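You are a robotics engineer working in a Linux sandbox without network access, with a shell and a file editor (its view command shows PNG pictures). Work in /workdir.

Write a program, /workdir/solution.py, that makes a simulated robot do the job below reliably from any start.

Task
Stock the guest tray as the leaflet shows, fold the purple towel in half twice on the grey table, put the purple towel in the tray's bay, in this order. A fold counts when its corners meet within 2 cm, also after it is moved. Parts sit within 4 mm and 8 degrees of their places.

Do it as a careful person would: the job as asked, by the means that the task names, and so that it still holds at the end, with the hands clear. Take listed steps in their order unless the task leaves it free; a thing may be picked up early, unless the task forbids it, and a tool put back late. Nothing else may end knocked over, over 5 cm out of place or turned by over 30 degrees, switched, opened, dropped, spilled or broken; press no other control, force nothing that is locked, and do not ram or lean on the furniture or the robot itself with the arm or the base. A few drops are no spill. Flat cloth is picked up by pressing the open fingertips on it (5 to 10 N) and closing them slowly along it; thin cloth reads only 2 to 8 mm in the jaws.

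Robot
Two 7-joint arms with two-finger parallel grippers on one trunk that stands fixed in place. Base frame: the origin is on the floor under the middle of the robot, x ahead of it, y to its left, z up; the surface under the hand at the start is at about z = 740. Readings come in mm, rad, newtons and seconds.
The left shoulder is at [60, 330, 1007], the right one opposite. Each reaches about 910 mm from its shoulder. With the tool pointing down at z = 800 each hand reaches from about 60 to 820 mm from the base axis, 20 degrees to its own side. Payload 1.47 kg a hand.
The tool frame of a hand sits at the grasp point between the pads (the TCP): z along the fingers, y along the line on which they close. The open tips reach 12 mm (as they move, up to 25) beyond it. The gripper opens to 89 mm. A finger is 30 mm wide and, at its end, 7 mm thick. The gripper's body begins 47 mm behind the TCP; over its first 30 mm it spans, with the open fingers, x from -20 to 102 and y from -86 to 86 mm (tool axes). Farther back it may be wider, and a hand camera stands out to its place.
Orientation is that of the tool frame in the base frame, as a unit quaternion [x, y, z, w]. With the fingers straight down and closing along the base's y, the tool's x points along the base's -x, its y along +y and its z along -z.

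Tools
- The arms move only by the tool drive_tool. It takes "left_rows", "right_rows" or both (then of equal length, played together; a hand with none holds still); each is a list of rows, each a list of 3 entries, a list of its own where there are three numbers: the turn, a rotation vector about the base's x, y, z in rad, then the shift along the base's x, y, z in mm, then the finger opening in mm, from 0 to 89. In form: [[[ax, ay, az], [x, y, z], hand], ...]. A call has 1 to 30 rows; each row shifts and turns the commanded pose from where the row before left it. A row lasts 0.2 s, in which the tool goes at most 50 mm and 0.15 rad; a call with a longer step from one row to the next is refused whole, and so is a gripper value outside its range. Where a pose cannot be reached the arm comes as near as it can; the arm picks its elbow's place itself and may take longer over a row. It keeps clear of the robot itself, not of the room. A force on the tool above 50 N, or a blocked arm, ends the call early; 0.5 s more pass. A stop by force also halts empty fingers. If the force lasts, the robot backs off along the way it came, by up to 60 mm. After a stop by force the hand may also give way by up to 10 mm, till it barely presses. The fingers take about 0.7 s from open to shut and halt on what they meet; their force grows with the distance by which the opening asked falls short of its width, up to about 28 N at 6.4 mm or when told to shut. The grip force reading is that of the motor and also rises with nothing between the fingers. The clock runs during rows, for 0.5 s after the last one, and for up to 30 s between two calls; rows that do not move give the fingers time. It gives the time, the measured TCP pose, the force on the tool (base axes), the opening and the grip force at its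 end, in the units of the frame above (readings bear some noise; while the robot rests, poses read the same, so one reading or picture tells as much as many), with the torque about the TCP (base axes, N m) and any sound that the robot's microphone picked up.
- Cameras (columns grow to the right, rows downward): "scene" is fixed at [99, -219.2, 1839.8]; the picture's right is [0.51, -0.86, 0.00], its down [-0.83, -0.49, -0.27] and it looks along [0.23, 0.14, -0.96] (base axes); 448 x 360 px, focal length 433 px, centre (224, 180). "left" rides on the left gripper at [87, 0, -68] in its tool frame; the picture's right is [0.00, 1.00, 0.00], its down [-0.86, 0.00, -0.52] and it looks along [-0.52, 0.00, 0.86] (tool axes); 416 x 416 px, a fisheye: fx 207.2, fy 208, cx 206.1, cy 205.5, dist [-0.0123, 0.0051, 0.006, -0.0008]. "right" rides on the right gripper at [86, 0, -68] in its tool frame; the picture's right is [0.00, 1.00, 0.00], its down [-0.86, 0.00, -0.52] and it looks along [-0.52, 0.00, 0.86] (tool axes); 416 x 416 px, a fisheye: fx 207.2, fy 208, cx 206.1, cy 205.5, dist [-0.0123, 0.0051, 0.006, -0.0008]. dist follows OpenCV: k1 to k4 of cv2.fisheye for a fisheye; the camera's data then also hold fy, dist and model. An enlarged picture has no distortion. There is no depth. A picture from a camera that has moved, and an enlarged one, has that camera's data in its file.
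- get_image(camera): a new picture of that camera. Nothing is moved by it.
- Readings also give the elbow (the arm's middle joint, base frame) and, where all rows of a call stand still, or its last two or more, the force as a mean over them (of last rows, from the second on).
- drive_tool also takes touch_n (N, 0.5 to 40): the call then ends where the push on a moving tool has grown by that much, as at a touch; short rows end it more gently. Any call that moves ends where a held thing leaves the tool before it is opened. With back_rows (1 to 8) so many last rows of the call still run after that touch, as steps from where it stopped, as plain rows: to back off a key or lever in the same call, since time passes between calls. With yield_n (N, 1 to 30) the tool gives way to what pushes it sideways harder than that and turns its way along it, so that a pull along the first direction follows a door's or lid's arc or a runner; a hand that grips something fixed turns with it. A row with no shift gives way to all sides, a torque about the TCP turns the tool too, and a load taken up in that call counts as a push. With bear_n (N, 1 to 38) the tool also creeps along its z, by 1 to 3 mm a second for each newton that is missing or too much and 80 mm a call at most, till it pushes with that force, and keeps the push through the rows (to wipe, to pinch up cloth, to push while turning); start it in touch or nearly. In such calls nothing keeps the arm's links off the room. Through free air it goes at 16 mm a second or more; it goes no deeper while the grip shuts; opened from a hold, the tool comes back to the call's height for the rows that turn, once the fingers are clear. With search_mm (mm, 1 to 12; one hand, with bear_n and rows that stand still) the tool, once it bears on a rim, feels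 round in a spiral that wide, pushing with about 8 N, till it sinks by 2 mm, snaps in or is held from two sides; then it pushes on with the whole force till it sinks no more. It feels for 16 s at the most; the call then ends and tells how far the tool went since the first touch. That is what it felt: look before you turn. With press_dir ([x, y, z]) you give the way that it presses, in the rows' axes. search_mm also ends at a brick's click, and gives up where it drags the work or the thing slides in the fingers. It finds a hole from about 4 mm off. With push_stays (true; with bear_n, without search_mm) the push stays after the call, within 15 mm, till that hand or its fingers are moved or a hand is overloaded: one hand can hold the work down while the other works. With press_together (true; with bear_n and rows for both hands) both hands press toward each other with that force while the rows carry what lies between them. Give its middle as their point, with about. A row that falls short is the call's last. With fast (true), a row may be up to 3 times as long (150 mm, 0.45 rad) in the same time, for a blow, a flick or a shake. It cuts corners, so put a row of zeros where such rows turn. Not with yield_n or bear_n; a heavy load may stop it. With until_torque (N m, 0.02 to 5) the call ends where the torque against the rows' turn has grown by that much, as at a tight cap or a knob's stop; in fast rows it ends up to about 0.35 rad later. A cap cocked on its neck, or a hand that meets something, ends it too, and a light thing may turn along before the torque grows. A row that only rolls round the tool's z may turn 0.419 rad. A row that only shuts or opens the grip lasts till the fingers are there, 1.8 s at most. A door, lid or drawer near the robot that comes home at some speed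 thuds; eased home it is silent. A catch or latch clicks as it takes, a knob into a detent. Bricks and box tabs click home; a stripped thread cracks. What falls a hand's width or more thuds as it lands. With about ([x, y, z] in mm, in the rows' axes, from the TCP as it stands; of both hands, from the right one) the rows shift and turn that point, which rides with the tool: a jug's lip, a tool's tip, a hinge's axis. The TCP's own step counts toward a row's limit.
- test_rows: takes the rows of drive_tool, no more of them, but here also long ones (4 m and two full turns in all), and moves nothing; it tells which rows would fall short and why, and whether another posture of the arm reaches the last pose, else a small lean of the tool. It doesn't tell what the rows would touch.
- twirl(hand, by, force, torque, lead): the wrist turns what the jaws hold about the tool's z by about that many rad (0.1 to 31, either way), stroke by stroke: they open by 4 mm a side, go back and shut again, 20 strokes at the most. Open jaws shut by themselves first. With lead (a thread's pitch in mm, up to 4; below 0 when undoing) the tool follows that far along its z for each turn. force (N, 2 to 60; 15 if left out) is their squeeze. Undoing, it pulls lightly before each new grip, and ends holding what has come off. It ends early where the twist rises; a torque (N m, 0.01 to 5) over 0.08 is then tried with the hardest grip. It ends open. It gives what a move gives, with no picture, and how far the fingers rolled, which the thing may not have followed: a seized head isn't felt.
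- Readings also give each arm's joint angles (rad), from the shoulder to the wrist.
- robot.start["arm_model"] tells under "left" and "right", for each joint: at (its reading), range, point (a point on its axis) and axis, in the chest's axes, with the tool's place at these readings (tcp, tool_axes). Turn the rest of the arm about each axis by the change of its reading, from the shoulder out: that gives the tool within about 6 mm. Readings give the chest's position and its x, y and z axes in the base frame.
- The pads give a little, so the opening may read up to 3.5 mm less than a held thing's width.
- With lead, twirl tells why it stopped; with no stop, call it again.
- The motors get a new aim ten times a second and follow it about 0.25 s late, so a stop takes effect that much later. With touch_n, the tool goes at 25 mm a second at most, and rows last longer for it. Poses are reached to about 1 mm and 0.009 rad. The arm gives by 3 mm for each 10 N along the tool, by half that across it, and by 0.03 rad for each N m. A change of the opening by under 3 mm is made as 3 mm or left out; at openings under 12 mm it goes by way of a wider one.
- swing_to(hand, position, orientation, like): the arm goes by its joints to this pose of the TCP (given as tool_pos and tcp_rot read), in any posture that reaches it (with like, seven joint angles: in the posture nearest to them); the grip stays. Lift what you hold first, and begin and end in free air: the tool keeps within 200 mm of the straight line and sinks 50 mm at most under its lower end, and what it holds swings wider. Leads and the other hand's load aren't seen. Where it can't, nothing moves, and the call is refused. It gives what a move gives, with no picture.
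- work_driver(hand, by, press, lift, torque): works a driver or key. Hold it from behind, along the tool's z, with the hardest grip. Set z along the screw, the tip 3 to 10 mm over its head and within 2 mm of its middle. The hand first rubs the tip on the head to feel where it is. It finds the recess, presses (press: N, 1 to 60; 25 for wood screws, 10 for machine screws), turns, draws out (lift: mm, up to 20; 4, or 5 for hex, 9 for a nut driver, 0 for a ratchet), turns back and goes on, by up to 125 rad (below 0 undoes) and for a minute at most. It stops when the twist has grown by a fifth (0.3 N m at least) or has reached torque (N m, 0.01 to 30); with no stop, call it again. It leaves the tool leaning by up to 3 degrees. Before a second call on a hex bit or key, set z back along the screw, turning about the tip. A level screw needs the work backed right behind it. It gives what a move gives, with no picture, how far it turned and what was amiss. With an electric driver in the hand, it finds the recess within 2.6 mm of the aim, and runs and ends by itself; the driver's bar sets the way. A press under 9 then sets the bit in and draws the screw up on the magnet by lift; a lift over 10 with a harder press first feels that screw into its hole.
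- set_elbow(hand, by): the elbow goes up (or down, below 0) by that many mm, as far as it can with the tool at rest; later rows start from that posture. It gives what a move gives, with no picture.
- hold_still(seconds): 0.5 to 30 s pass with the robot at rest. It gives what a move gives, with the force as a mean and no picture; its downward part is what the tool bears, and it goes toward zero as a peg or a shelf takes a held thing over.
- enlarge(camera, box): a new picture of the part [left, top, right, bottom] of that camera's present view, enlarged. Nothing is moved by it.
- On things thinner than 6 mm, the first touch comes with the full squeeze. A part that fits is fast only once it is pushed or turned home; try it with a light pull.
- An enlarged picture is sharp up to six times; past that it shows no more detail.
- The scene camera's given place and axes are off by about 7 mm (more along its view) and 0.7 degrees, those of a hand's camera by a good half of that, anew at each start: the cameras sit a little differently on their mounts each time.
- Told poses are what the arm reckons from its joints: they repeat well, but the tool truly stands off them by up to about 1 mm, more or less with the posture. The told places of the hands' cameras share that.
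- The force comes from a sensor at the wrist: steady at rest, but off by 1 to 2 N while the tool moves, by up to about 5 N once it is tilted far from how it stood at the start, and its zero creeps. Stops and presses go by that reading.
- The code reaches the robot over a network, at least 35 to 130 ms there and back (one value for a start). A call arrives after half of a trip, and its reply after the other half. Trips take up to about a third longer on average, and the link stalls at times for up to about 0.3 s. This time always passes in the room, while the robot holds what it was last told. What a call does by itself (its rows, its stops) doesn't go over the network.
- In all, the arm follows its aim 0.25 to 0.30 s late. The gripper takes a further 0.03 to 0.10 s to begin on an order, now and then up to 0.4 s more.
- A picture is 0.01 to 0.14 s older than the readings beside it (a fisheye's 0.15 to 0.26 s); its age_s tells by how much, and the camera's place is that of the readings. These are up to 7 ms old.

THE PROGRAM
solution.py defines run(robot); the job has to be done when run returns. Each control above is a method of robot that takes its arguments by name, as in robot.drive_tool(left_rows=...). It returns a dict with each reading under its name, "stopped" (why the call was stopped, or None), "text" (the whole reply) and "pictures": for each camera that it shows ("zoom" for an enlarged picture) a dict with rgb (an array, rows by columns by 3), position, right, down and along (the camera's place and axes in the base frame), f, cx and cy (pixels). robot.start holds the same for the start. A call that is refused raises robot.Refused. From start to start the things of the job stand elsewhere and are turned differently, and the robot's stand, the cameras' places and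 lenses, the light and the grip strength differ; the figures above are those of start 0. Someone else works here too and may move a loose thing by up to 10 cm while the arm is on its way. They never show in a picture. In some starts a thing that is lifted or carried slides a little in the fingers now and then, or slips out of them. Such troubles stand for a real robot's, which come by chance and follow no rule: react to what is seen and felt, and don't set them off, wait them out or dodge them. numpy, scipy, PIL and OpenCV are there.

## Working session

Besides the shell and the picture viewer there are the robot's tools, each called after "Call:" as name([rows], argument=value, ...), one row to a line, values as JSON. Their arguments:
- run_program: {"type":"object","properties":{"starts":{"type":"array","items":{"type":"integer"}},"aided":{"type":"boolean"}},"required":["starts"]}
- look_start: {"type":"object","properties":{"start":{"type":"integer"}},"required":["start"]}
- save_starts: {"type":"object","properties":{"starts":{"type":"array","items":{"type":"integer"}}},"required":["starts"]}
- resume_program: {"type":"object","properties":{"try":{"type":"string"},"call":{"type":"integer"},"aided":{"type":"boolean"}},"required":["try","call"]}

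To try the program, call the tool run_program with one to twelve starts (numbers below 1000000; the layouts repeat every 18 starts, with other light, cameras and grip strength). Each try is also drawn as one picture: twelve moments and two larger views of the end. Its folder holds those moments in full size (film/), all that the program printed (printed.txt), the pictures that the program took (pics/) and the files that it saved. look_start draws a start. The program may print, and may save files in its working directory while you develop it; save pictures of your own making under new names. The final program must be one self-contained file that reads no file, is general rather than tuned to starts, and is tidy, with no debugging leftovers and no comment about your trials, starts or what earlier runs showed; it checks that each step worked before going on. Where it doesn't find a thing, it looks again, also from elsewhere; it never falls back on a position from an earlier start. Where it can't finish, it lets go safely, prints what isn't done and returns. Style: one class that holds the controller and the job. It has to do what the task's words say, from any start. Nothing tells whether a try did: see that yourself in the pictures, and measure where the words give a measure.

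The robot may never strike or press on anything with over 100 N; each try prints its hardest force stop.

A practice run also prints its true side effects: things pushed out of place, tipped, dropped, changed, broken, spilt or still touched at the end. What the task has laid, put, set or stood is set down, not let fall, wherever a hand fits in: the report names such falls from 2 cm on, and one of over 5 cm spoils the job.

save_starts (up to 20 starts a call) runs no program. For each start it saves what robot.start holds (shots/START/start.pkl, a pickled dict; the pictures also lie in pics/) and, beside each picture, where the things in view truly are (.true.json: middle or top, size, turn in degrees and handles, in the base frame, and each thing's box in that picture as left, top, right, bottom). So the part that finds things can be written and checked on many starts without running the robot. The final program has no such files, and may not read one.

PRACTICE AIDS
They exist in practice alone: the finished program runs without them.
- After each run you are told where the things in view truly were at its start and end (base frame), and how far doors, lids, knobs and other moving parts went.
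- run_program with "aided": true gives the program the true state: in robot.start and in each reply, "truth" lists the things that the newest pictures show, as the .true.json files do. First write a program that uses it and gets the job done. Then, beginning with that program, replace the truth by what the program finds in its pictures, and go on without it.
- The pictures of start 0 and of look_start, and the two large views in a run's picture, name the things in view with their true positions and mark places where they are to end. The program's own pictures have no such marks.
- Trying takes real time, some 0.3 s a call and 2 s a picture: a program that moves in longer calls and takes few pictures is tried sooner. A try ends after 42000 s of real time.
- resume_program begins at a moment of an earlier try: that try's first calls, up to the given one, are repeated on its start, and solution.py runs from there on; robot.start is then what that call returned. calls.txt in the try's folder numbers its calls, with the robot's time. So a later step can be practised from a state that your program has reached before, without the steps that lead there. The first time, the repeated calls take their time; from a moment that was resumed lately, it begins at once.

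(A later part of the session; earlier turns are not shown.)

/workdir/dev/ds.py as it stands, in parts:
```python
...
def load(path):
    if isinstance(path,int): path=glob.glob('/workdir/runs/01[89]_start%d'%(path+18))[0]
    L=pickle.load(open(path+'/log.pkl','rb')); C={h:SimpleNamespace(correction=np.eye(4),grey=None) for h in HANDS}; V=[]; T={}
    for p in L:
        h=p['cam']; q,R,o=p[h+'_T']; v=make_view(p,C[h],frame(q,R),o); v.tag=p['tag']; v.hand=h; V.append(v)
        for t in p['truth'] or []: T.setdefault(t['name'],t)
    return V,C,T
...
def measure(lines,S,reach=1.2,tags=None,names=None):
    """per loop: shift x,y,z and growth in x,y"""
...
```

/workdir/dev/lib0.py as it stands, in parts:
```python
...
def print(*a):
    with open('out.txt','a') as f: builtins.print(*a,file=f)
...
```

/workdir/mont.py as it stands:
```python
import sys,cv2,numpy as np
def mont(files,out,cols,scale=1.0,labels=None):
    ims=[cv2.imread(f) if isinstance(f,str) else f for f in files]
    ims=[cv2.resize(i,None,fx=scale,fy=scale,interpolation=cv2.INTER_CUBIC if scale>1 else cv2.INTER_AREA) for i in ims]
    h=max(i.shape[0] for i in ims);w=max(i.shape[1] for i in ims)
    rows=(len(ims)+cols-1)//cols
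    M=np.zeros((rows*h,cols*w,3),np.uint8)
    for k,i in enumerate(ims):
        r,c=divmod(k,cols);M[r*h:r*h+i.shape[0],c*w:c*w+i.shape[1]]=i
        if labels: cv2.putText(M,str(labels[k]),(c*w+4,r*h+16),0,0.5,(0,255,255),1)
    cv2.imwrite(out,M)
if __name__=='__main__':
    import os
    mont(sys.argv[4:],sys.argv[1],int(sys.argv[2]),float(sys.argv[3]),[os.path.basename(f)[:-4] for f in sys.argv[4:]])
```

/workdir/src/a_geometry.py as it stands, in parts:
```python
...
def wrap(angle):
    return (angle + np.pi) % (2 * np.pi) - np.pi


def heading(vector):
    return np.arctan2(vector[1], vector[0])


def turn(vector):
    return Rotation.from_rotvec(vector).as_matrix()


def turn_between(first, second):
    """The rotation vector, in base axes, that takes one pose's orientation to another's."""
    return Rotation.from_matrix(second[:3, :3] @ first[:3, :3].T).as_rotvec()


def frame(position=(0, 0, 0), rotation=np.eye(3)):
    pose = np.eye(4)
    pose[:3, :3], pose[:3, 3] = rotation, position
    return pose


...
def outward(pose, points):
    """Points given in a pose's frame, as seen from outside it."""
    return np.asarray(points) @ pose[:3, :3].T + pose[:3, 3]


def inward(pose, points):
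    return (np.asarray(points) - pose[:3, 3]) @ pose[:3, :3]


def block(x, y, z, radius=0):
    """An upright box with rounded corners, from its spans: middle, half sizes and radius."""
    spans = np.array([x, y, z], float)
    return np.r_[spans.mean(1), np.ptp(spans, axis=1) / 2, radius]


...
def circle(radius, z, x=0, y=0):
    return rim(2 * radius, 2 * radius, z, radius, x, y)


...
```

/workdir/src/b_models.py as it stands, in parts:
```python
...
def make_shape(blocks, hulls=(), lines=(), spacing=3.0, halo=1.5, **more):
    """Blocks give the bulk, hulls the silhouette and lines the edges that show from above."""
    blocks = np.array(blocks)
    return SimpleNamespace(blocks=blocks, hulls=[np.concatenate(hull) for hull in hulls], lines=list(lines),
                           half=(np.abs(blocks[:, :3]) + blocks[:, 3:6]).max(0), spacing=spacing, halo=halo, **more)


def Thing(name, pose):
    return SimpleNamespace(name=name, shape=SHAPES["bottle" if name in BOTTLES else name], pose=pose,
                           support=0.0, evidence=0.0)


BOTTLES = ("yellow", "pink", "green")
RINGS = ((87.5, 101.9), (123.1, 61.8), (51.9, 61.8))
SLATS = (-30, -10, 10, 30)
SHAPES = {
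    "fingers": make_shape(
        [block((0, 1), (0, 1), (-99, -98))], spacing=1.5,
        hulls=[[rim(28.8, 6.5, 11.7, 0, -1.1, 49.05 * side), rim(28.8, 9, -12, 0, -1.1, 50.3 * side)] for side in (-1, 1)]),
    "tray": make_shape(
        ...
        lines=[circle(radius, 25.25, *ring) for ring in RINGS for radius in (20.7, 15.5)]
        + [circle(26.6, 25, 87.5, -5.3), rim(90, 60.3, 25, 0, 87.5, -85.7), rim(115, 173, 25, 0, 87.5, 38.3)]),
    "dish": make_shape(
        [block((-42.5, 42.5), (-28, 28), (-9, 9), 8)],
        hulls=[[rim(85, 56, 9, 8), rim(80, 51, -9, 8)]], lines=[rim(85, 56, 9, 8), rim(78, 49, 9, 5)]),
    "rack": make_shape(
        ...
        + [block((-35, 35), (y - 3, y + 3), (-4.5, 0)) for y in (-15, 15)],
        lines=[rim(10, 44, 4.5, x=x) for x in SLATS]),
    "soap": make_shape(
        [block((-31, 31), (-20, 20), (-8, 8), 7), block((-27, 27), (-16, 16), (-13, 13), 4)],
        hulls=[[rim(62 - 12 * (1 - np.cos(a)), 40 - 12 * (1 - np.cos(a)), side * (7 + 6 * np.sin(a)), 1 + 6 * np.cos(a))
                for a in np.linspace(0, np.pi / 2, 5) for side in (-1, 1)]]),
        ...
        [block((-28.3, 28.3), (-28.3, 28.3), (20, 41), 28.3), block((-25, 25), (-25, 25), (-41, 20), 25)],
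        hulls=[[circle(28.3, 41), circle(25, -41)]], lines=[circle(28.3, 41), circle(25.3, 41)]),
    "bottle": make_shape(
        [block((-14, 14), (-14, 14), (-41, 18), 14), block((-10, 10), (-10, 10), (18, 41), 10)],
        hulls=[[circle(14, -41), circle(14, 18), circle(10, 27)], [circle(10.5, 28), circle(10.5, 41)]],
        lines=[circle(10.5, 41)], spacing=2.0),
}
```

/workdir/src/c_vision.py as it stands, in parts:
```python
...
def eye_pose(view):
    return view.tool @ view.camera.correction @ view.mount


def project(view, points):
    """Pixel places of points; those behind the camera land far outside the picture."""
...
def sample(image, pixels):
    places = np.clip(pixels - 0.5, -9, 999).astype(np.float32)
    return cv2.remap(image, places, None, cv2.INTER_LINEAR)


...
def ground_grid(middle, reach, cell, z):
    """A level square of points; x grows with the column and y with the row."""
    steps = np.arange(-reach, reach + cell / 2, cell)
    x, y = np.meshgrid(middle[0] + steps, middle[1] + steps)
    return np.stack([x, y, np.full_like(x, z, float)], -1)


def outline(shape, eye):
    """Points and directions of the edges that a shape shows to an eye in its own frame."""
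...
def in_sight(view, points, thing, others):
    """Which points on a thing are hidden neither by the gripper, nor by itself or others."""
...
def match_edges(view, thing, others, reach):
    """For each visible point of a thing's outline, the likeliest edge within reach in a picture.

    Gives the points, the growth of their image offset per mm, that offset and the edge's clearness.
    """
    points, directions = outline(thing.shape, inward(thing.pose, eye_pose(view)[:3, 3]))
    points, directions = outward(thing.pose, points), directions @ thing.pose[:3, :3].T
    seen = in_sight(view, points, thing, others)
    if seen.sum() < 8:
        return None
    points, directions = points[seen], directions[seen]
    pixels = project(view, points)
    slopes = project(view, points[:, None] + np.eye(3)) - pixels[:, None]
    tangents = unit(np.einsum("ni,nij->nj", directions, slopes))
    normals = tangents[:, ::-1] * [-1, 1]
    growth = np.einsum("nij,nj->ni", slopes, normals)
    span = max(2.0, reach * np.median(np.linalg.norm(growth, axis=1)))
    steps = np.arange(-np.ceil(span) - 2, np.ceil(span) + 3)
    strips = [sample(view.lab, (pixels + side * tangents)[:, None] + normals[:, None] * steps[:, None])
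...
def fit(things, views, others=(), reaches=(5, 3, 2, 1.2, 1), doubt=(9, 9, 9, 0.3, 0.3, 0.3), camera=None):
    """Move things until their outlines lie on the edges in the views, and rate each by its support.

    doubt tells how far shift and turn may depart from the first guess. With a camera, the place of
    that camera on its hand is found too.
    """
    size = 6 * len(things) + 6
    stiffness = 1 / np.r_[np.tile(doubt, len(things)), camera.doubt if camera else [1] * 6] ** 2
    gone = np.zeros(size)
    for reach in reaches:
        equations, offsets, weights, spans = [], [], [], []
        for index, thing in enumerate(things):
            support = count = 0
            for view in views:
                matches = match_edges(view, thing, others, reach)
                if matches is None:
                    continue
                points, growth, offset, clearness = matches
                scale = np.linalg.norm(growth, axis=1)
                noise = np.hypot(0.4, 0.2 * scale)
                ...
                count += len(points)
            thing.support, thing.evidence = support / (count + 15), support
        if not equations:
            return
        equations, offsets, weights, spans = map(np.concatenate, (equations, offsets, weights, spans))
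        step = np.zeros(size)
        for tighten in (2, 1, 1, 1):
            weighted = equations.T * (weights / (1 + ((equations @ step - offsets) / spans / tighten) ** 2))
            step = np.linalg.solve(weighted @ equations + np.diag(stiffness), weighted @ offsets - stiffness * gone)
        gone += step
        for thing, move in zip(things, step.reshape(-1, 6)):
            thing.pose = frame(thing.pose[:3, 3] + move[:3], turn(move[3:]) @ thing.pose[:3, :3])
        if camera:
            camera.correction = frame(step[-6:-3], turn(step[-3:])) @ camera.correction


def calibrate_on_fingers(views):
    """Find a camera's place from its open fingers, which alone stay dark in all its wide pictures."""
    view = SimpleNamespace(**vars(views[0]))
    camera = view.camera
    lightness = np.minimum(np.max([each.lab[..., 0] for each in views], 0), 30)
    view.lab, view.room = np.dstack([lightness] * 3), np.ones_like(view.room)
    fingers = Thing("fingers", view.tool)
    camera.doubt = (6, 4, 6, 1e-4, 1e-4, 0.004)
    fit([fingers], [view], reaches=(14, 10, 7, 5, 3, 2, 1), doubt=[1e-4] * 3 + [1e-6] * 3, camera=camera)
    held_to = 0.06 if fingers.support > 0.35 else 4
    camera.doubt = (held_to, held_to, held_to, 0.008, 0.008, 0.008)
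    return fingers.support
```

View /workdir/v/a.png

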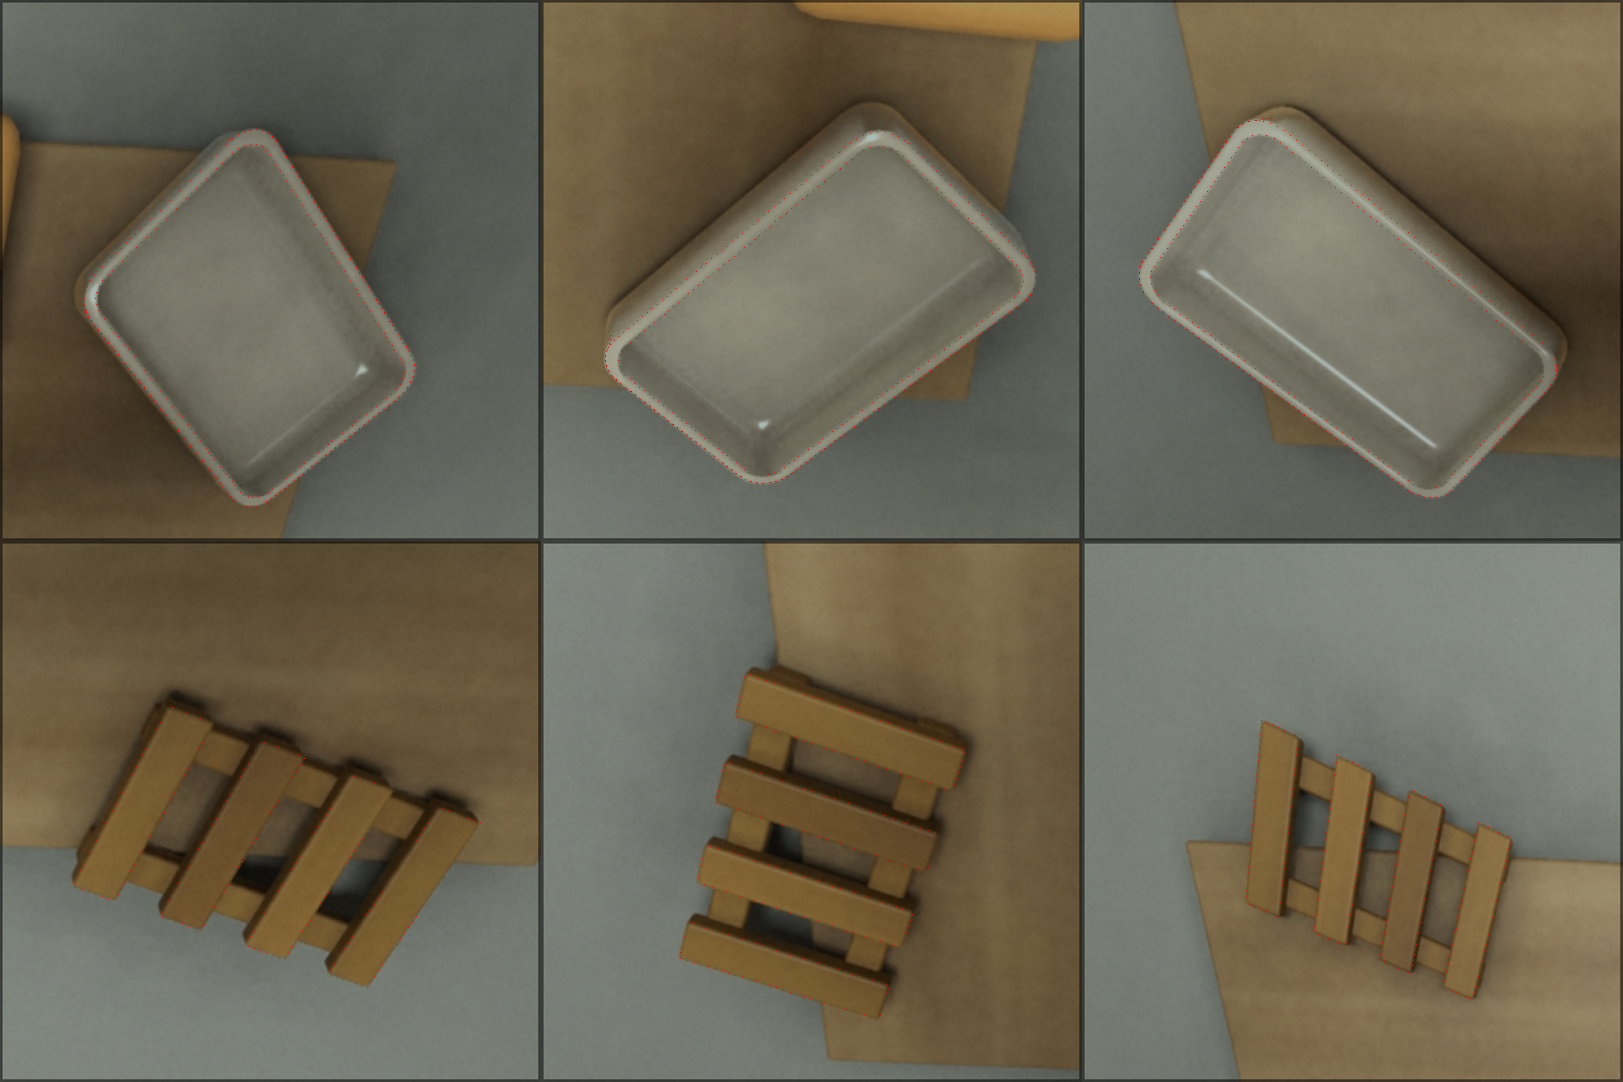

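```bash
cd /workdir/src; python3 - <<'E'
s=open('b_models.py').read()
s=s.replace("hulls=[[rim(85, 56, 9, 8), rim(80, 51, -9, 8)]], lines=[rim(85, 56, 9, 8), rim(78, 49, 9, 5)])","hulls=[[rim(85, 56, 8.6, 8), rim(84, 55, -8, 8)]], lines=[rim(85, 56, 8.6, 8), rim(79.8, 50.8, 9, 6)])")
s=s.replace("lines=[rim(10, 44, 4.5, x=x) for x in SLATS]","lines=[rim(9.6, 43.8, 4.5, x=x) for x in SLATS]")
s=s.replace("""[rim(62 - 12 * (1 - np.cos(a)), 40 - 12 * (1 - np.cos(a)), side * (7 + 6 * np.sin(a)), 1 + 6 * np.cos(a))""","""[rim(45 + 17 * np.cos(a), 23 + 17 * np.cos(a), side * (5 + 8 * np.sin(a)), 0.1 + 8.5 * np.cos(a))""")
s=s.replace("block((-31, 31), (-20, 20), (-8, 8), 7), block((-27, 27), (-16, 16), (-13, 13), 4)","block((-31, 31), (-20, 20), (-7, 7), 8), block((-25, 25), (-14, 14), (-13, 13), 3)")
s=s.replace("hulls=[[circle(28.3, 41), circle(25, -41)]], lines=[circle(28.3, 41), circle(25.3, 41)]","hulls=[[circle(28.6, 41), circle(25, -41)]], lines=[circle(28.6, 41), circle(25.5, 41)]")
s=s.replace("block((-14, 14), (-14, 14), (-41, 18), 14), block((-10, 10), (-10, 10), (18, 41), 10)","block((-14, 14), (-14, 14), (-41, 22), 14), block((-10, 10), (-10, 10), (22, 41), 10)")
s=s.replace("""hulls=[[circle(14, -41), circle(14, 18), circle(10, 27)], [circle(10.5, 28), circle(10.5, 41)]],
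        lines=[circle(10.5, 41)]""","""hulls=[[circle(13, -41), circle(14, -38), circle(14, 21), circle(10.4, 26)],
               [circle(10.3, 27), circle(10.3, 40.6)]],
        lines=[circle(10.3, 40.6)]""")
open('b_models.py','w').write(s)
s=open('c_vision.py').read()
old=s[s.index("    stiffness = 1 / np.r_"):s.index("    gone = np.zeros(size)")]
s=s.replace(old,"""    stiffness = np.diag(1 / np.r_[np.tile(doubt, len(things)), np.ones(6)] ** 2)
    if camera:
        stiffness[-6:, -6:] = camera.stiffness
""")
s=s.replace("step = np.linalg.solve(weighted @ equations + np.diag(stiffness), weighted @ offsets - stiffness * gone)","firmness = weighted @ equations + stiffness\n            step = np.linalg.solve(firmness, weighted @ offsets - stiffness @ gone)")
s=s.replace("            return\n        equations, offsets","            return None\n        equations, offsets")
s=s.replace("turn(step[-3:])) @ camera.correction\n","turn(step[-3:])) @ camera.correction\n    return firmness[-6:, -6:]\n")
old=s[s.index("    camera.doubt = (6, 4, 6"):]
s=s.replace(old,"""    camera.stiffness = np.diag(1 / np.array([6, 4, 6, 0.002, 0.002, 0.003]) ** 2)
    firmness = fit([fingers], [view], reaches=(14, 10, 7, 5, 3, 2, 1), doubt=[1e-4] * 3 + [1e-6] * 3, camera=camera)
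    if fingers.support > 0.35:
        camera.stiffness = 4 * firmness
    else:
        camera.correction = np.eye(4)
""")
open('c_vision.py','w').write(s)
E
cd ../dev; cat >> ds.py <<'E'
NAMES={'dish':'white soap dish','rack':'bamboo soap rack','soap':'orange guest soap','mug':'blue tooth mug','green':'green guest bottle','pink':'pink guest bottle','yellow':'yellow guest bottle'}
def loadc(n):
    V,C,T=load(n)
    for h in HANDS: calibrate_on_fingers([v for v in V if v.hand==h and v.fisheye is not None])
    return V,C,T
E
cat > m6.py <<'E'
exec(open('/workdir/dev/ds.py').read())
D={}
def add(k,v,P):
    px=project(v,P)[None]; ok=sample(v.room,px)[0]>.5; l=sample(v.lab,px)[0][ok]
    if len(l): D.setdefault(k,{}).setdefault(n,[]).append(np.c_[l[:,0],np.degrees(np.arctan2(l[:,2],l[:,1])),np.hypot(l[:,1],l[:,2])/(l[:,0]+16)])
S=[]
for n in range(18):
    V,C,T=loadc(n); t=T['bamboo guest tray']; th=Thing('tray',frame([*t['centre'][:2],740],turn(UP*np.radians(t['yaw'])))); c0=C['right'].correction
    W=[v for v in V if v.hand=='right' and v.tag not in('towel','over')]
    fit([th],W,reaches=(5,4,3,2,2,1,1),doubt=(9,9,.005,1e-4,1e-4,.3),camera=C['right']); S.append((th,W))
    print(n,'%.2f'%th.support,th.pose[:2,3]-t['centre'][:2],(C['right'].correction-c0)[:3,3],np.degrees(turn_between(c0,C['right'].correction)))
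    for v in V:
        if v.fisheye is None: continue
        g=np.random.default_rng(0).uniform(-1,1,(20,3))
        if v.hand=='right':
            for i,r in enumerate(RINGS): add('ring%d'%i,v,outward(th.pose,circle(18,25,*r)))
            add('tray',v,outward(th.pose,g*[70,100,0]+[-54,0,7])); add('towel',v,np.array(T['purple towel']['centre'])+g*[130,90,0])
        else:
            for k,m in NAMES.items(): add(k,v,np.array(T[m]['centre'])+g*[6,6,25 if T[m]['centre'][2]>775 else 4])
            add('board',v,np.array(T['toiletries board']['centre'])+g*[70,130,0]); add('towel',v,np.array(T['purple towel']['centre'])+g*[130,90,0])
np.set_printoptions(precision=2)
for k,d in D.items():
    M=np.array([np.median(np.concatenate(x),0) for x in d.values()]); A=np.concatenate([np.concatenate(x) for x in d.values()])
    print('%-7s'%k,'L',np.percentile(M[:,0],[0,50,100]).round(),'hue',np.percentile(M[:,1],[0,50,100]).round(),np.percentile(A[:,1],[15,85]).round(),'sat',np.percentile(M[:,2],[0,50,100]),np.percentile(A[:,2],[15,85]))
measure(th.shape.lines[6:],S,reach=1.2)
E
python3 m6.py
```

```text
0 0.77 [ 0.66 -0.47] [ 0.08  0.03 -0.53] [-0.04 -0.07  0.04]
1 0.76 [0.97 0.  ] [ 0.32 -0.08 -0.08] [ 0.3   0.14 -0.12]
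2 0.81 [0.86 0.2 ] [-0.24  0.04  0.3 ] [ 0.08 -0.22  0.02]
3 0.82 [ 0.3  -0.01] [-0.16  0.03  0.16] [ 0.09 -0.16  0.02]
4 0.80 [1.18 0.64] [-0.15 -0.08 -0.01] [ 0.09 -0.29 -0.12]
5 0.76 [-0.05  0.39] [ 0.22  0.15 -0.08] [-0.16  0.11  0.19]
6 0.81 [1.06 0.5 ] [-0.25 -0.07  0.19] [ 0.09 -0.14 -0.08]
7 0.83 [-0.18  0.35] [-0.46 -0.12  0.17] [ 0.22 -0.59 -0.13]
8 0.81 [-0.54 -0.28] [0.37 0.01 0.01] [-0.25  0.21 -0.02]
9 0.79 [-0.29 -0.31] [-0.16 -0.06 -0.  ] [ 0.06 -0.18 -0.07]
10 0.83 [-0.89 -0.2 ] [-0.06 -0.08 -0.  ] [-0.09 -0.06 -0.09]
11 0.80 [-1.16  0.41] [-0.31  0.   -0.01] [-0.09 -0.17 -0.01]
12 0.77 [-0.84 -0.48] [-0.4   0.08 -0.62] [ 0.11 -0.31  0.02]
13 0.80 [-0.04  0.59] [ 0.07 -0.07  0.29] [ 0.06  0.31 -0.08]
14 0.76 [-0.25  0.73] [-0.27  0.03  0.05] [ 0.24 -0.41 -0.07]
15 0.80 [ 0.98 -0.25] [-0.39 -0.02  0.74] [-0.13 -0.24 -0.01]
16 0.82 [-0.59 -0.08] [-0.31  0.03 -0.03] [-0.08 -0.27  0.04]
17 0.75 [-0.19 -0.28] [-0.    0.07 -1.05] [-0.14 -0.2   0.13]
ring0   L [35. 44. 58.] hue [11. 18. 21.] [13. 28.] sat [0.1  0.28 0.3 ] [0.2 0.3]
ring1   L [34. 50. 55.] hue [86. 89. 98.] [87. 95.] sat [0.36 0.56 0.62] [0.43 0.61]
ring2   L [27. 31. 46.] hue [130. 134. 136.] [123. 137.] sat [0.34 0.45 0.47] [0.32 0.51]
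tray    L [25. 37. 46.] hue [71. 73. 74.] [71. 75.] sat [0.42 0.47 0.49] [0.39 0.51]
towel   L [36. 39. 43.] hue [-48. -48. -47.] [-48. -46.] sat [0.42 0.45 0.47] [0.26 0.55]
dish    L [34. 46. 57.] hue [61. 70. 75.] [64. 76.] sat [0.04 0.07 0.09] [0.06 0.08]
rack    L [15. 23. 30.] hue [67. 69. 71.] [65. 71.] sat [0.26 0.3  0.37] [0.19 0.43]
soap    L [35. 46. 52.] hue [68. 70. 81.] [68. 72.] sat [0.34 0.47 0.51] [0.43 0.51]
mug     L [13. 16. 25.] hue [-95. -88. -84.] [-99. -80.] sat [0.21 0.26 0.4 ] [0.14 0.44]
green   L [14. 17. 41.] hue [135. 137. 141.] [134. 140.] sat [0.51 0.56 0.62] [0.5 0.6]
pink    L [17. 23. 49.] hue [10. 17. 26.] [ 9. 27.] sat [0.29 0.36 0.39] [0.31 0.4 ]
yellow  L [24. 32. 57.] hue [83. 86. 92.] [83. 91.] sat [0.62 0.66 0.7 ] [0.58 0.7 ]
board   L [23. 31. 39.] hue [67. 69. 72.] [-70.  73.] sat [0.27 0.3  0.32] [0.22 0.4 ]
0 centre [87.41 -5.37 24.47] size [53.34 53.41] was [87.5 -5.3 25. ] [53.2 53.2] support 0.68
1 centre [ 87.42 -85.72  24.77] size [91.65 60.24] was [ 87.5 -85.7  25. ] [90.  60.3] support 0.43
2 centre [87.49 38.23 24.98] size [114.92 173.  ] was [87.5 38.3 25. ] [115. 173.] support 0.64
```

```bash
cd /workdir/src; python3 - <<'E'
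s=open('b_models.py').read()
s=s.replace("circle(26.6, 25, 87.5, -5.3), rim(90, 60.3, 25, 0, 87.5, -85.7), rim(115, 173, 25, 0, 87.5, 38.3)]),","""circle(26.7, 24.6, 87.5, -5.4), rim(90.5, 60.3, 25, 0, 87.5, -85.7), rim(115, 173, 25, 0, 87.5, 38.3)]),
    "board": make_shape([block((-150, 150), (-85, 85), (0, 9))], lines=[rim(300, 170, 9)], spacing=6.0, halo=-1),""")
s=s.replace("SLATS = (-30, -10, 10, 30)\n","""SLATS = (-30, -10, 10, 30)
# Hue, its tolerance (both in degrees) and the least saturation, in Lab colours with the table as grey.
COLOURS = {"yellow": (89, 10, 0.45), "pink": (16, 22, 0.2), "green": (136, 20, 0.25), "mug": (-90, 22, 0.1),
           "soap": (69, 8, 0.39), "towel": (-48, 16, 0.22)}
""")
open('b_models.py','w').write(s)
E
cat > d_find.py <<'E'


def colour_map(view, name):
    """How much each pixel has the colour of a thing, from 0 to 1."""
    hue, tolerance, saturation = COLOURS[name]
    light, a, b = np.moveaxis(view.lab, -1, 0)
    off = np.abs(wrap(np.arctan2(b, a) - np.radians(hue))) / np.radians(tolerance)
    vivid = np.hypot(a, b) / (light + 16) / saturation
    return (np.clip(2.5 - 2 * off, 0, 1) * np.clip(5 * vivid - 4.5, 0, 1) * (light > 4)).astype(np.float32)


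def mosaic(views, images, ground):
    """The mean over views of what their images show at some points."""
    total, count = 0, 0.2
    for view, image in zip(views, images):
        pixels = project(view, ground)
        room = sample(view.room, pixels)
        total, count = total + room * sample(image, pixels), count + room
    return total / count


def peaks(scores, count, apart):
    """Layer, row and column of the best few separate maxima in a stack of score maps."""
    best, found = scores.max(0), []
    for _ in range(count):
        row, column = np.unravel_index(best.argmax(), best.shape)
        found.append((scores[:, row, column].argmax(), row, column))
        best[max(row - apart, 0):row + apart + 1, max(column - apart, 0):column + apart + 1] = -9
    return found


def outline_guesses(points, directions, z, views, zone, yaws, cell=2.0, slack=2, count=3):
    """Poses within a zone at which a level outline at height z meets edges that run its way."""
    ground = ground_grid(*zone, cell, z)
    size = int(np.linalg.norm(points[:, :2], axis=1).max() / cell) + 2
    stencils = np.zeros((len(yaws), 2 * size + 1, 2 * size + 1), np.complex64)
    for stencil, yaw in zip(stencils, yaws):
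        places = (points[:, 0] + 1j * points[:, 1]) * np.exp(1j * yaw) / cell + size * (1 + 1j)
        normals = 1j * (directions[:, 0] + 1j * directions[:, 1]) * np.exp(1j * yaw)
        np.add.at(stencil, (np.rint(places.imag).astype(int), np.rint(places.real).astype(int)),
                  normals ** 2 / len(points))
    scores, cover = np.zeros((len(yaws), *ground.shape[:2]), np.float32), 0.7
    for view in views:
        pixels = project(view, ground)
        eye = eye_pose(view)[:3, 3]
        steep = np.clip(2.2 * (eye[2] - z) / np.linalg.norm(ground - eye, axis=2) - 0.9, 0, 1)
        weight = (sample(view.room, pixels) * steep).astype(np.float32)
        if weight.max() == 0:
            continue
        down, across = np.gradient(sample(view.lab, pixels), axis=(0, 1))
        field = ((across + 1j * down) ** 2).sum(2)
        field = field / (np.abs(field) + 1.2 ** 2) * weight
        window = tuple(slice(max(ids.min() - size // 2, 0), ids.max() + size // 2) for ids in np.nonzero(weight))
        parts = [cv2.GaussianBlur(part[window].astype(np.float32), (0, 0), 0.7) for part in (field.real, field.imag)]
        for score, stencil in zip(scores, stencils):
            match = sum(cv2.filter2D(part, -1, kernel.copy(), borderType=cv2.BORDER_CONSTANT)
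                        for part, kernel in zip(parts, (stencil.real, stencil.imag)))
            score[window] += 0.25 * match + 0.75 * cv2.dilate(match, np.ones((2 * slack + 1,) * 2, np.uint8))
        cover = cover + cv2.blur(weight, (size, size))
    return [frame(ground[row, column], turn(UP * yaws[layer]))
            for layer, row, column in peaks(scores / cover, count, int(20 / cell))]


def colour_guesses(name, views, zone):
    """Standing and lying poses within a zone that would fill a round thing with its colour."""
    radius = Thing(name, None).shape.half[0]
    images = [colour_map(view, name) for view in views]
    standing = np.mean([mosaic(views, images, ground_grid(*zone, 2, TABLE + z)) for z in (25, 45, 65, 85)], 0)
    ground = ground_grid(*zone, 2, TABLE + 4 + radius)
    flat = mosaic(views, images, ground).astype(np.float32)
    guesses = [frame([*ground[row, column, :2], TABLE + 48])
               for _, row, column in peaks(cv2.GaussianBlur(standing, (0, 0), radius / 4)[None], 2, 12)
               if standing[row, column] > 0.25]
    yaws, scores = np.radians(np.arange(0, 180, 7.5)), []
    for yaw in yaws:
        local = ground_grid((0, 0), 50, 2, 0) @ turn(UP * yaw)
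        stencil = ((np.abs(local[..., 0]) < 41) & (np.abs(local[..., 1]) < radius)).astype(np.float32)
        scores.append(cv2.filter2D(flat, -1, stencil / stencil.sum(), borderType=cv2.BORDER_CONSTANT))
    for layer, row, column in peaks(np.array(scores), 2, 25):
        if scores[layer][row, column] > 0.3:
            guesses += [frame(ground[row, column], turn(UP * yaws[layer]) @ turn([0, way * np.pi / 2, 0]))
                        for way in (-1, 1)]
    return guesses


def colour_share(thing, views, others):
    """The share of a thing's visible outside that has its colour."""
    hits = count = 0
    for view in views:
        points, _ = outline(thing.shape, inward(thing.pose, eye_pose(view)[:3, 3]))
        points = outward(thing.pose, points)
        points = points[in_sight(view, points, thing, others)]
        if len(points):
            inside = project(view, 0.75 * points + 0.25 * thing.pose[:3, 3])
            hits, count = hits + sample(colour_map(view, thing.name), inside[None]).sum(), count + len(points)
    return hits / (count + 5)


def rating(thing, views, others):
    """How well a fitted thing agrees with the views; above SURE it is taken to be there."""
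    if thing.name not in COLOURS:
        return thing.support
    return thing.support * min(1, colour_share(thing, views, others) / 0.6)


def find(name, views, zone, others=()):
    """The likeliest pose of a thing within a zone (middle and reach), with its rating."""
    shape = Thing(name, None).shape
    doubt = (9, 9, 5, 0.1, 0.1, 0.3)
    if name == "mug" or name in BOTTLES:
        guesses = colour_guesses(name, views, zone)
    else:
        points, directions = outline(shape, np.array([0, 0, 5000.0]))
        fixed = name in ("tray", "board")
        top = 5 if name == "soap" else points[:, 2].max()
        middle = (points.max(0) + points.min(0)) * [0.5, 0.5, 0] + UP * top
        yaws = np.radians(np.arange(0, 360 if name == "tray" else 180, 3 if fixed else 6))
        z = TABLE + top + (0 if fixed else shape.half[2] + 7)
        guesses = [pose @ frame(-middle) for pose in
                   outline_guesses(points - middle, directions, z, views, zone, yaws, 3 if name == "board" else 2)]
        if fixed:
            doubt = (9, 9, 0.01, 1e-4, 1e-4, 0.3)
    best = Thing(name, np.eye(4))
    best.rating = 0

    def consider(pose):
        nonlocal best
        thing = Thing(name, pose)
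        fit([thing], views, others, reaches=(7, 5, 3, 2, 1.2), doubt=doubt)
        thing.rating = rating(thing, views, others)
        if thing.rating > best.rating:
            best = thing

    for guess in guesses:
        consider(guess)
    if name in ("dish", "rack", "soap") and best.rating > 0:
        level = frame(best.pose[:3, 3], turn(UP * heading(best.pose[:3, 0])))
        for lean in ([0.22, 0, 0], [-0.22, 0, 0], [0, 0.22, 0], [0, -0.22, 0]):
            consider(level @ frame(UP * -2, turn(lean)))
    return best
E
cat > ../dev/t1.py <<'E'
exec(open('/workdir/dev/ds.py').read())
cv2.setNumThreads(1)
for n in map(int,sys.argv[1:]):
    V,C,T=loadc(n); t0=time.time(); W=[v for v in V if v.tag=='L']; F={}; s='%2d '%n
    t=find('tray',[v for v in V if v.tag=='over'],((430,-400),330)); tt=T['bamboo guest tray']; s+='tray %.2f %.1f |'%(t.rating,np.linalg.norm(t.pose[:2,3]-tt['centre'][:2]))
    for k in ('mug','yellow','pink','green','soap','dish','rack','board'):
        F[k]=find(k,W,((420,260),380),list(F.values()))
    ths=list(F.values()); fit(ths[:-1],W,ths,reaches=(2,1.5,1),camera=C['left'],doubt=(9,9,5,.1,.1,.3))
    for k,t in F.items():
        tt=T[NAMES.get(k,'toiletries board')]; e=t.pose[:3,3]-tt['centre']+UP*4*(k=='board'); ti=np.degrees(np.arccos(t.pose[2,2]))-tt['tilt']
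        s+=' %s %.2f %.0f,%.0f,%.0f%s'%(k[:2],t.rating,np.linalg.norm(e[:2]),e[2],ti,'!!' if np.linalg.norm(e)>3.5 or abs(ti)>5 else '')
    print(s,'t%.0f'%(time.time()-t0),flush=True)
E
cd ../dev; export OMP_NUM_THREADS=1 OPENBLAS_NUM_THREADS=1; python3 t1.py 0 1 2 3 4 5 6 7 8 > o1.txt 2>&1 & python3 t1.py 9 10 11 12 13 14 15 16 17 > o2.txt 2>&1; wait; cat o1.txt o2.txt
```

```text
Still running in the background as job /tmp/bash_jobs.1000/82e9a10b3e19 (pid 4697).
```

```bash
cd /workdir/dev; cat o1.txt o2.txt; top -b -n1 | head -12
```

```text
 0 tray 0.63 1.4 | mu 0.55 1,-0,1 ye 0.62 1,-0,0 pi 0.59 0,0,0 gr 0.64 0,0,0 so 0.54 1,-1,3 di 0.56 2,-3,5 ra 0.54 1,-0,1 bo 0.46 350,-0,0!! t83
 1 tray 0.76 2.4 | mu 0.47 2,-1,2 ye 0.59 0,-1,2 pi 0.39 2,1,0 gr 0.48 1,2,0 so 0.41 1,1,2 di 0.50 2,-2,4 ra 0.43 1,1,1 bo 0.55 1,-0,0 t83
 2 tray 0.71 2.3 | mu 0.46 0,-0,1 ye 0.57 1,1,0 pi 0.57 1,1,0 gr 0.53 1,1,1 so 0.47 1,-0,3 di 0.46 0,-0,4 ra 0.36 1,0,1 bo 0.55 2,-0,0 t78
 3 tray 0.76 1.0 | mu 0.55 0,-1,1 ye 0.63 2,-1,0 pi 0.61 1,-0,0 gr 0.69 1,0,1 so 0.52 1,-0,5 di 0.62 1,1,3 ra 0.54 1,0,1 bo 0.44 362,-0,0!! t74
 4 tray 0.75 2.6 | mu 0.67 0,-1,1 ye 0.80 1,-1,-0 pi 0.59 1,-1,1 gr 0.75 1,1,1 so 0.60 1,-1,3 di 0.54 2,-0,3 ra 0.60 1,-1,-0 bo 0.44 283,0,0!! t72
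 5 tray 0.68 2.1 | mu 0.59 2,-0,1 ye 0.45 1,1,1 pi 0.57 2,-0,0 gr 0.50 1,0,0 so 0.59 1,1,1 di 0.56 1,-2,2 ra 0.35 1,1,1 bo 0.45 400,-0,0!! t73
 6 tray 0.72 0.9 | mu 0.56 1,0,1 ye 0.69 2,1,2 pi 0.65 1,1,0 gr 0.68 1,0,0 so 0.45 2,-1,2 di 0.56 1,-1,2 ra 0.41 0,-0,0 bo 0.52 1,-0,0 t80
 9 tray 0.71 0.3 | mu 0.45 1,-1,1 ye 0.62 1,-1,0 pi 0.53 2,-0,1 gr 0.65 2,-1,1 so 0.50 2,-1,3 di 0.49 3,-5,-2!! ra 0.49 1,0,1 bo 0.42 277,0,0!! t79
10 tray 0.80 1.1 | mu 0.45 1,-1,1 ye 0.58 1,0,0 pi 0.57 1,-2,0 gr 0.54 1,-1,1 so 0.57 1,-1,2 di 0.49 1,-0,1 ra 0.51 1,-1,2 bo 0.43 377,-0,0!! t82
11 tray 0.73 1.6 | mu 0.55 1,0,1 ye 0.64 0,-0,0 pi 0.60 0,-0,0 gr 0.55 1,0,-1 so 0.54 0,-0,4 di 0.46 2,-1,5 ra 0.50 0,0,1 bo 0.53 383,-0,0!! t80
12 tray 0.75 1.6 | mu 0.59 1,0,1 ye 0.62 0,-0,4 pi 0.58 1,1,1 gr 0.69 0,1,1 so 0.49 0,2,6!! di 0.51 1,-5,1!! ra 0.51 1,1,1 bo 0.45 377,-0,0!! t75
13 tray 0.73 2.3 | mu 0.63 1,-0,1 ye 0.62 1,0,0 pi 0.67 1,-0,0 gr 0.57 2,-1,1 so 0.63 1,-0,0 di 0.52 0,-1,5!! ra 0.48 1,0,1 bo 0.46 341,0,0!! t71
14 tray 0.76 2.5 | mu 0.54 1,-1,1 ye 0.45 1,-1,1 pi 0.48 1,-1,0 gr 0.49 1,-1,0 so 0.46 1,-1,3 di 0.49 1,-0,5 ra 0.44 1,-1,2 bo 0.44 366,-0,0!! t71
15 tray 0.74 2.1 | mu 0.54 1,-0,1 ye 0.52 1,-1,2 pi 0.57 0,1,0 gr 0.58 1,-0,0 so 0.50 1,0,3 di 0.46 1,0,5!! ra 0.43 2,1,5 bo 0.53 391,0,0!! t80
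top - 06:49:42 up  4:21,  0 users,  load average: 2.46, 1.94, 1.15
Tasks: 84 total, 3 running, 81 sleep, 0 d-sleep, 0 stopped, 0 zombie
%Cpu(s): 97.7 us,  0.0 sy,  0.0 ni,  0.0 id,  0.0 wa,  0.0 hi,  0.0 si,  2.3 st 
MiB Mem :   3984.7 total,   2938.4 free,    798.2 used,    470.1 buff/cache     
MiB Swap:      0.0 total,      0.0 free,      0.0 used.   3186.5 avail Mem 

  PID USER      PR  NI    VIRT    RES    SHR S  %CPU  %MEM     TIME+ COMMAND
 4702 agent     20   0  578688 277772  50224 R  97.5   6.8   9:55.21 python3.13
 4703 agent     20   0  576784 275832  50176 R  92.6   6.8   9:55.87 python3.13
  465 root      20   0   25544  19924   5648 S   4.9   0.5   1:45.68 python3.13
    1 root      10 -10   62700  12056   9300 S   0.0   0.3   0:35.89 process_a+
    2 root      20   0       0      0      0 S   0.0   0.0   0:00.02 kthreadd
```

```bash
kill -- -$(cat /tmp/bash_jobs.1000/82e9a10b3e19/pid) 2>/dev/null; cd /workdir/dev; export OMP_NUM_THREADS=1 OPENBLAS_NUM_THREADS=1; python3 -m cProfile -s tottime t1.py 3 | head -28 | cut -c1-150
```

```text
 3 tray 0.76 1.0 | mu 0.55 0,-1,1 ye 0.63 2,-1,0 pi 0.61 1,-0,0 gr 0.69 1,0,1 so 0.52 1,-0,5 di 0.62 1,1,3 ra 0.54 1,0,1 bo 0.44 362,-0,0!! t77
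         2234538 function calls (2219867 primitive calls) in 78.127 seconds

   Ordered by: internal time

   ncalls  tottime  percall  cumtime  percall filename:lineno(function)
     2136   62.288    0.029   62.288    0.029 {filter2D}
        5    1.466    0.293   61.703   12.341 d_find.py:32(outline_guesses)
     5102    1.415    0.000    2.814    0.001 c_vision.py:9(project)
    55300    1.116    0.000    1.116    0.000 {method 'reduce' of 'numpy.ufunc' objects}
      202    0.951    0.005    1.608    0.008 d_find.py:3(colour_map)
    14915    0.862    0.000    0.867    0.000 a_geometry.py:60(inward)
     1781    0.831    0.000    2.964    0.002 c_vision.py:81(in_sight)
     1595    0.663    0.000    6.570    0.004 c_vision.py:95(match_edges)
     6492    0.632    0.000    0.632    0.000 {remap}
      202    0.567    0.003    0.567    0.003 a_geometry.py:24(wrap)
     7907    0.454    0.000    0.552    0.000 a_geometry.py:70(distance)
     5042    0.311    0.000    0.392    0.000 _polynomial_impl.py:711(polyval)
    10836    0.285    0.000    0.389    0.000 _index_tricks_impl.py:344(__getitem__)
     8521    0.274    0.000    0.274    0.000 _methods.py:98(_clip)
       54    0.270    0.005    7.222    0.134 c_vision.py:126(fit)
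     2433    0.269    0.000   59.136    0.024 {built-in method builtins.sum}
    51788    0.234    0.000    0.343    0.000 numeric.py:1420(normalize_axis_tuple)
    22265    0.224    0.000    0.598    0.000 _linalg.py:2623(norm)
     1020    0.215    0.000    0.215    0.000 {dilate}
     5225    0.200    0.000    0.208    0.000 shape_base.py:380(stack)
       17    0.191    0.011    0.191    0.011 {cvtColor}
     6492    0.185    0.000    1.153    0.000 c_vision.py:21(sample)
```

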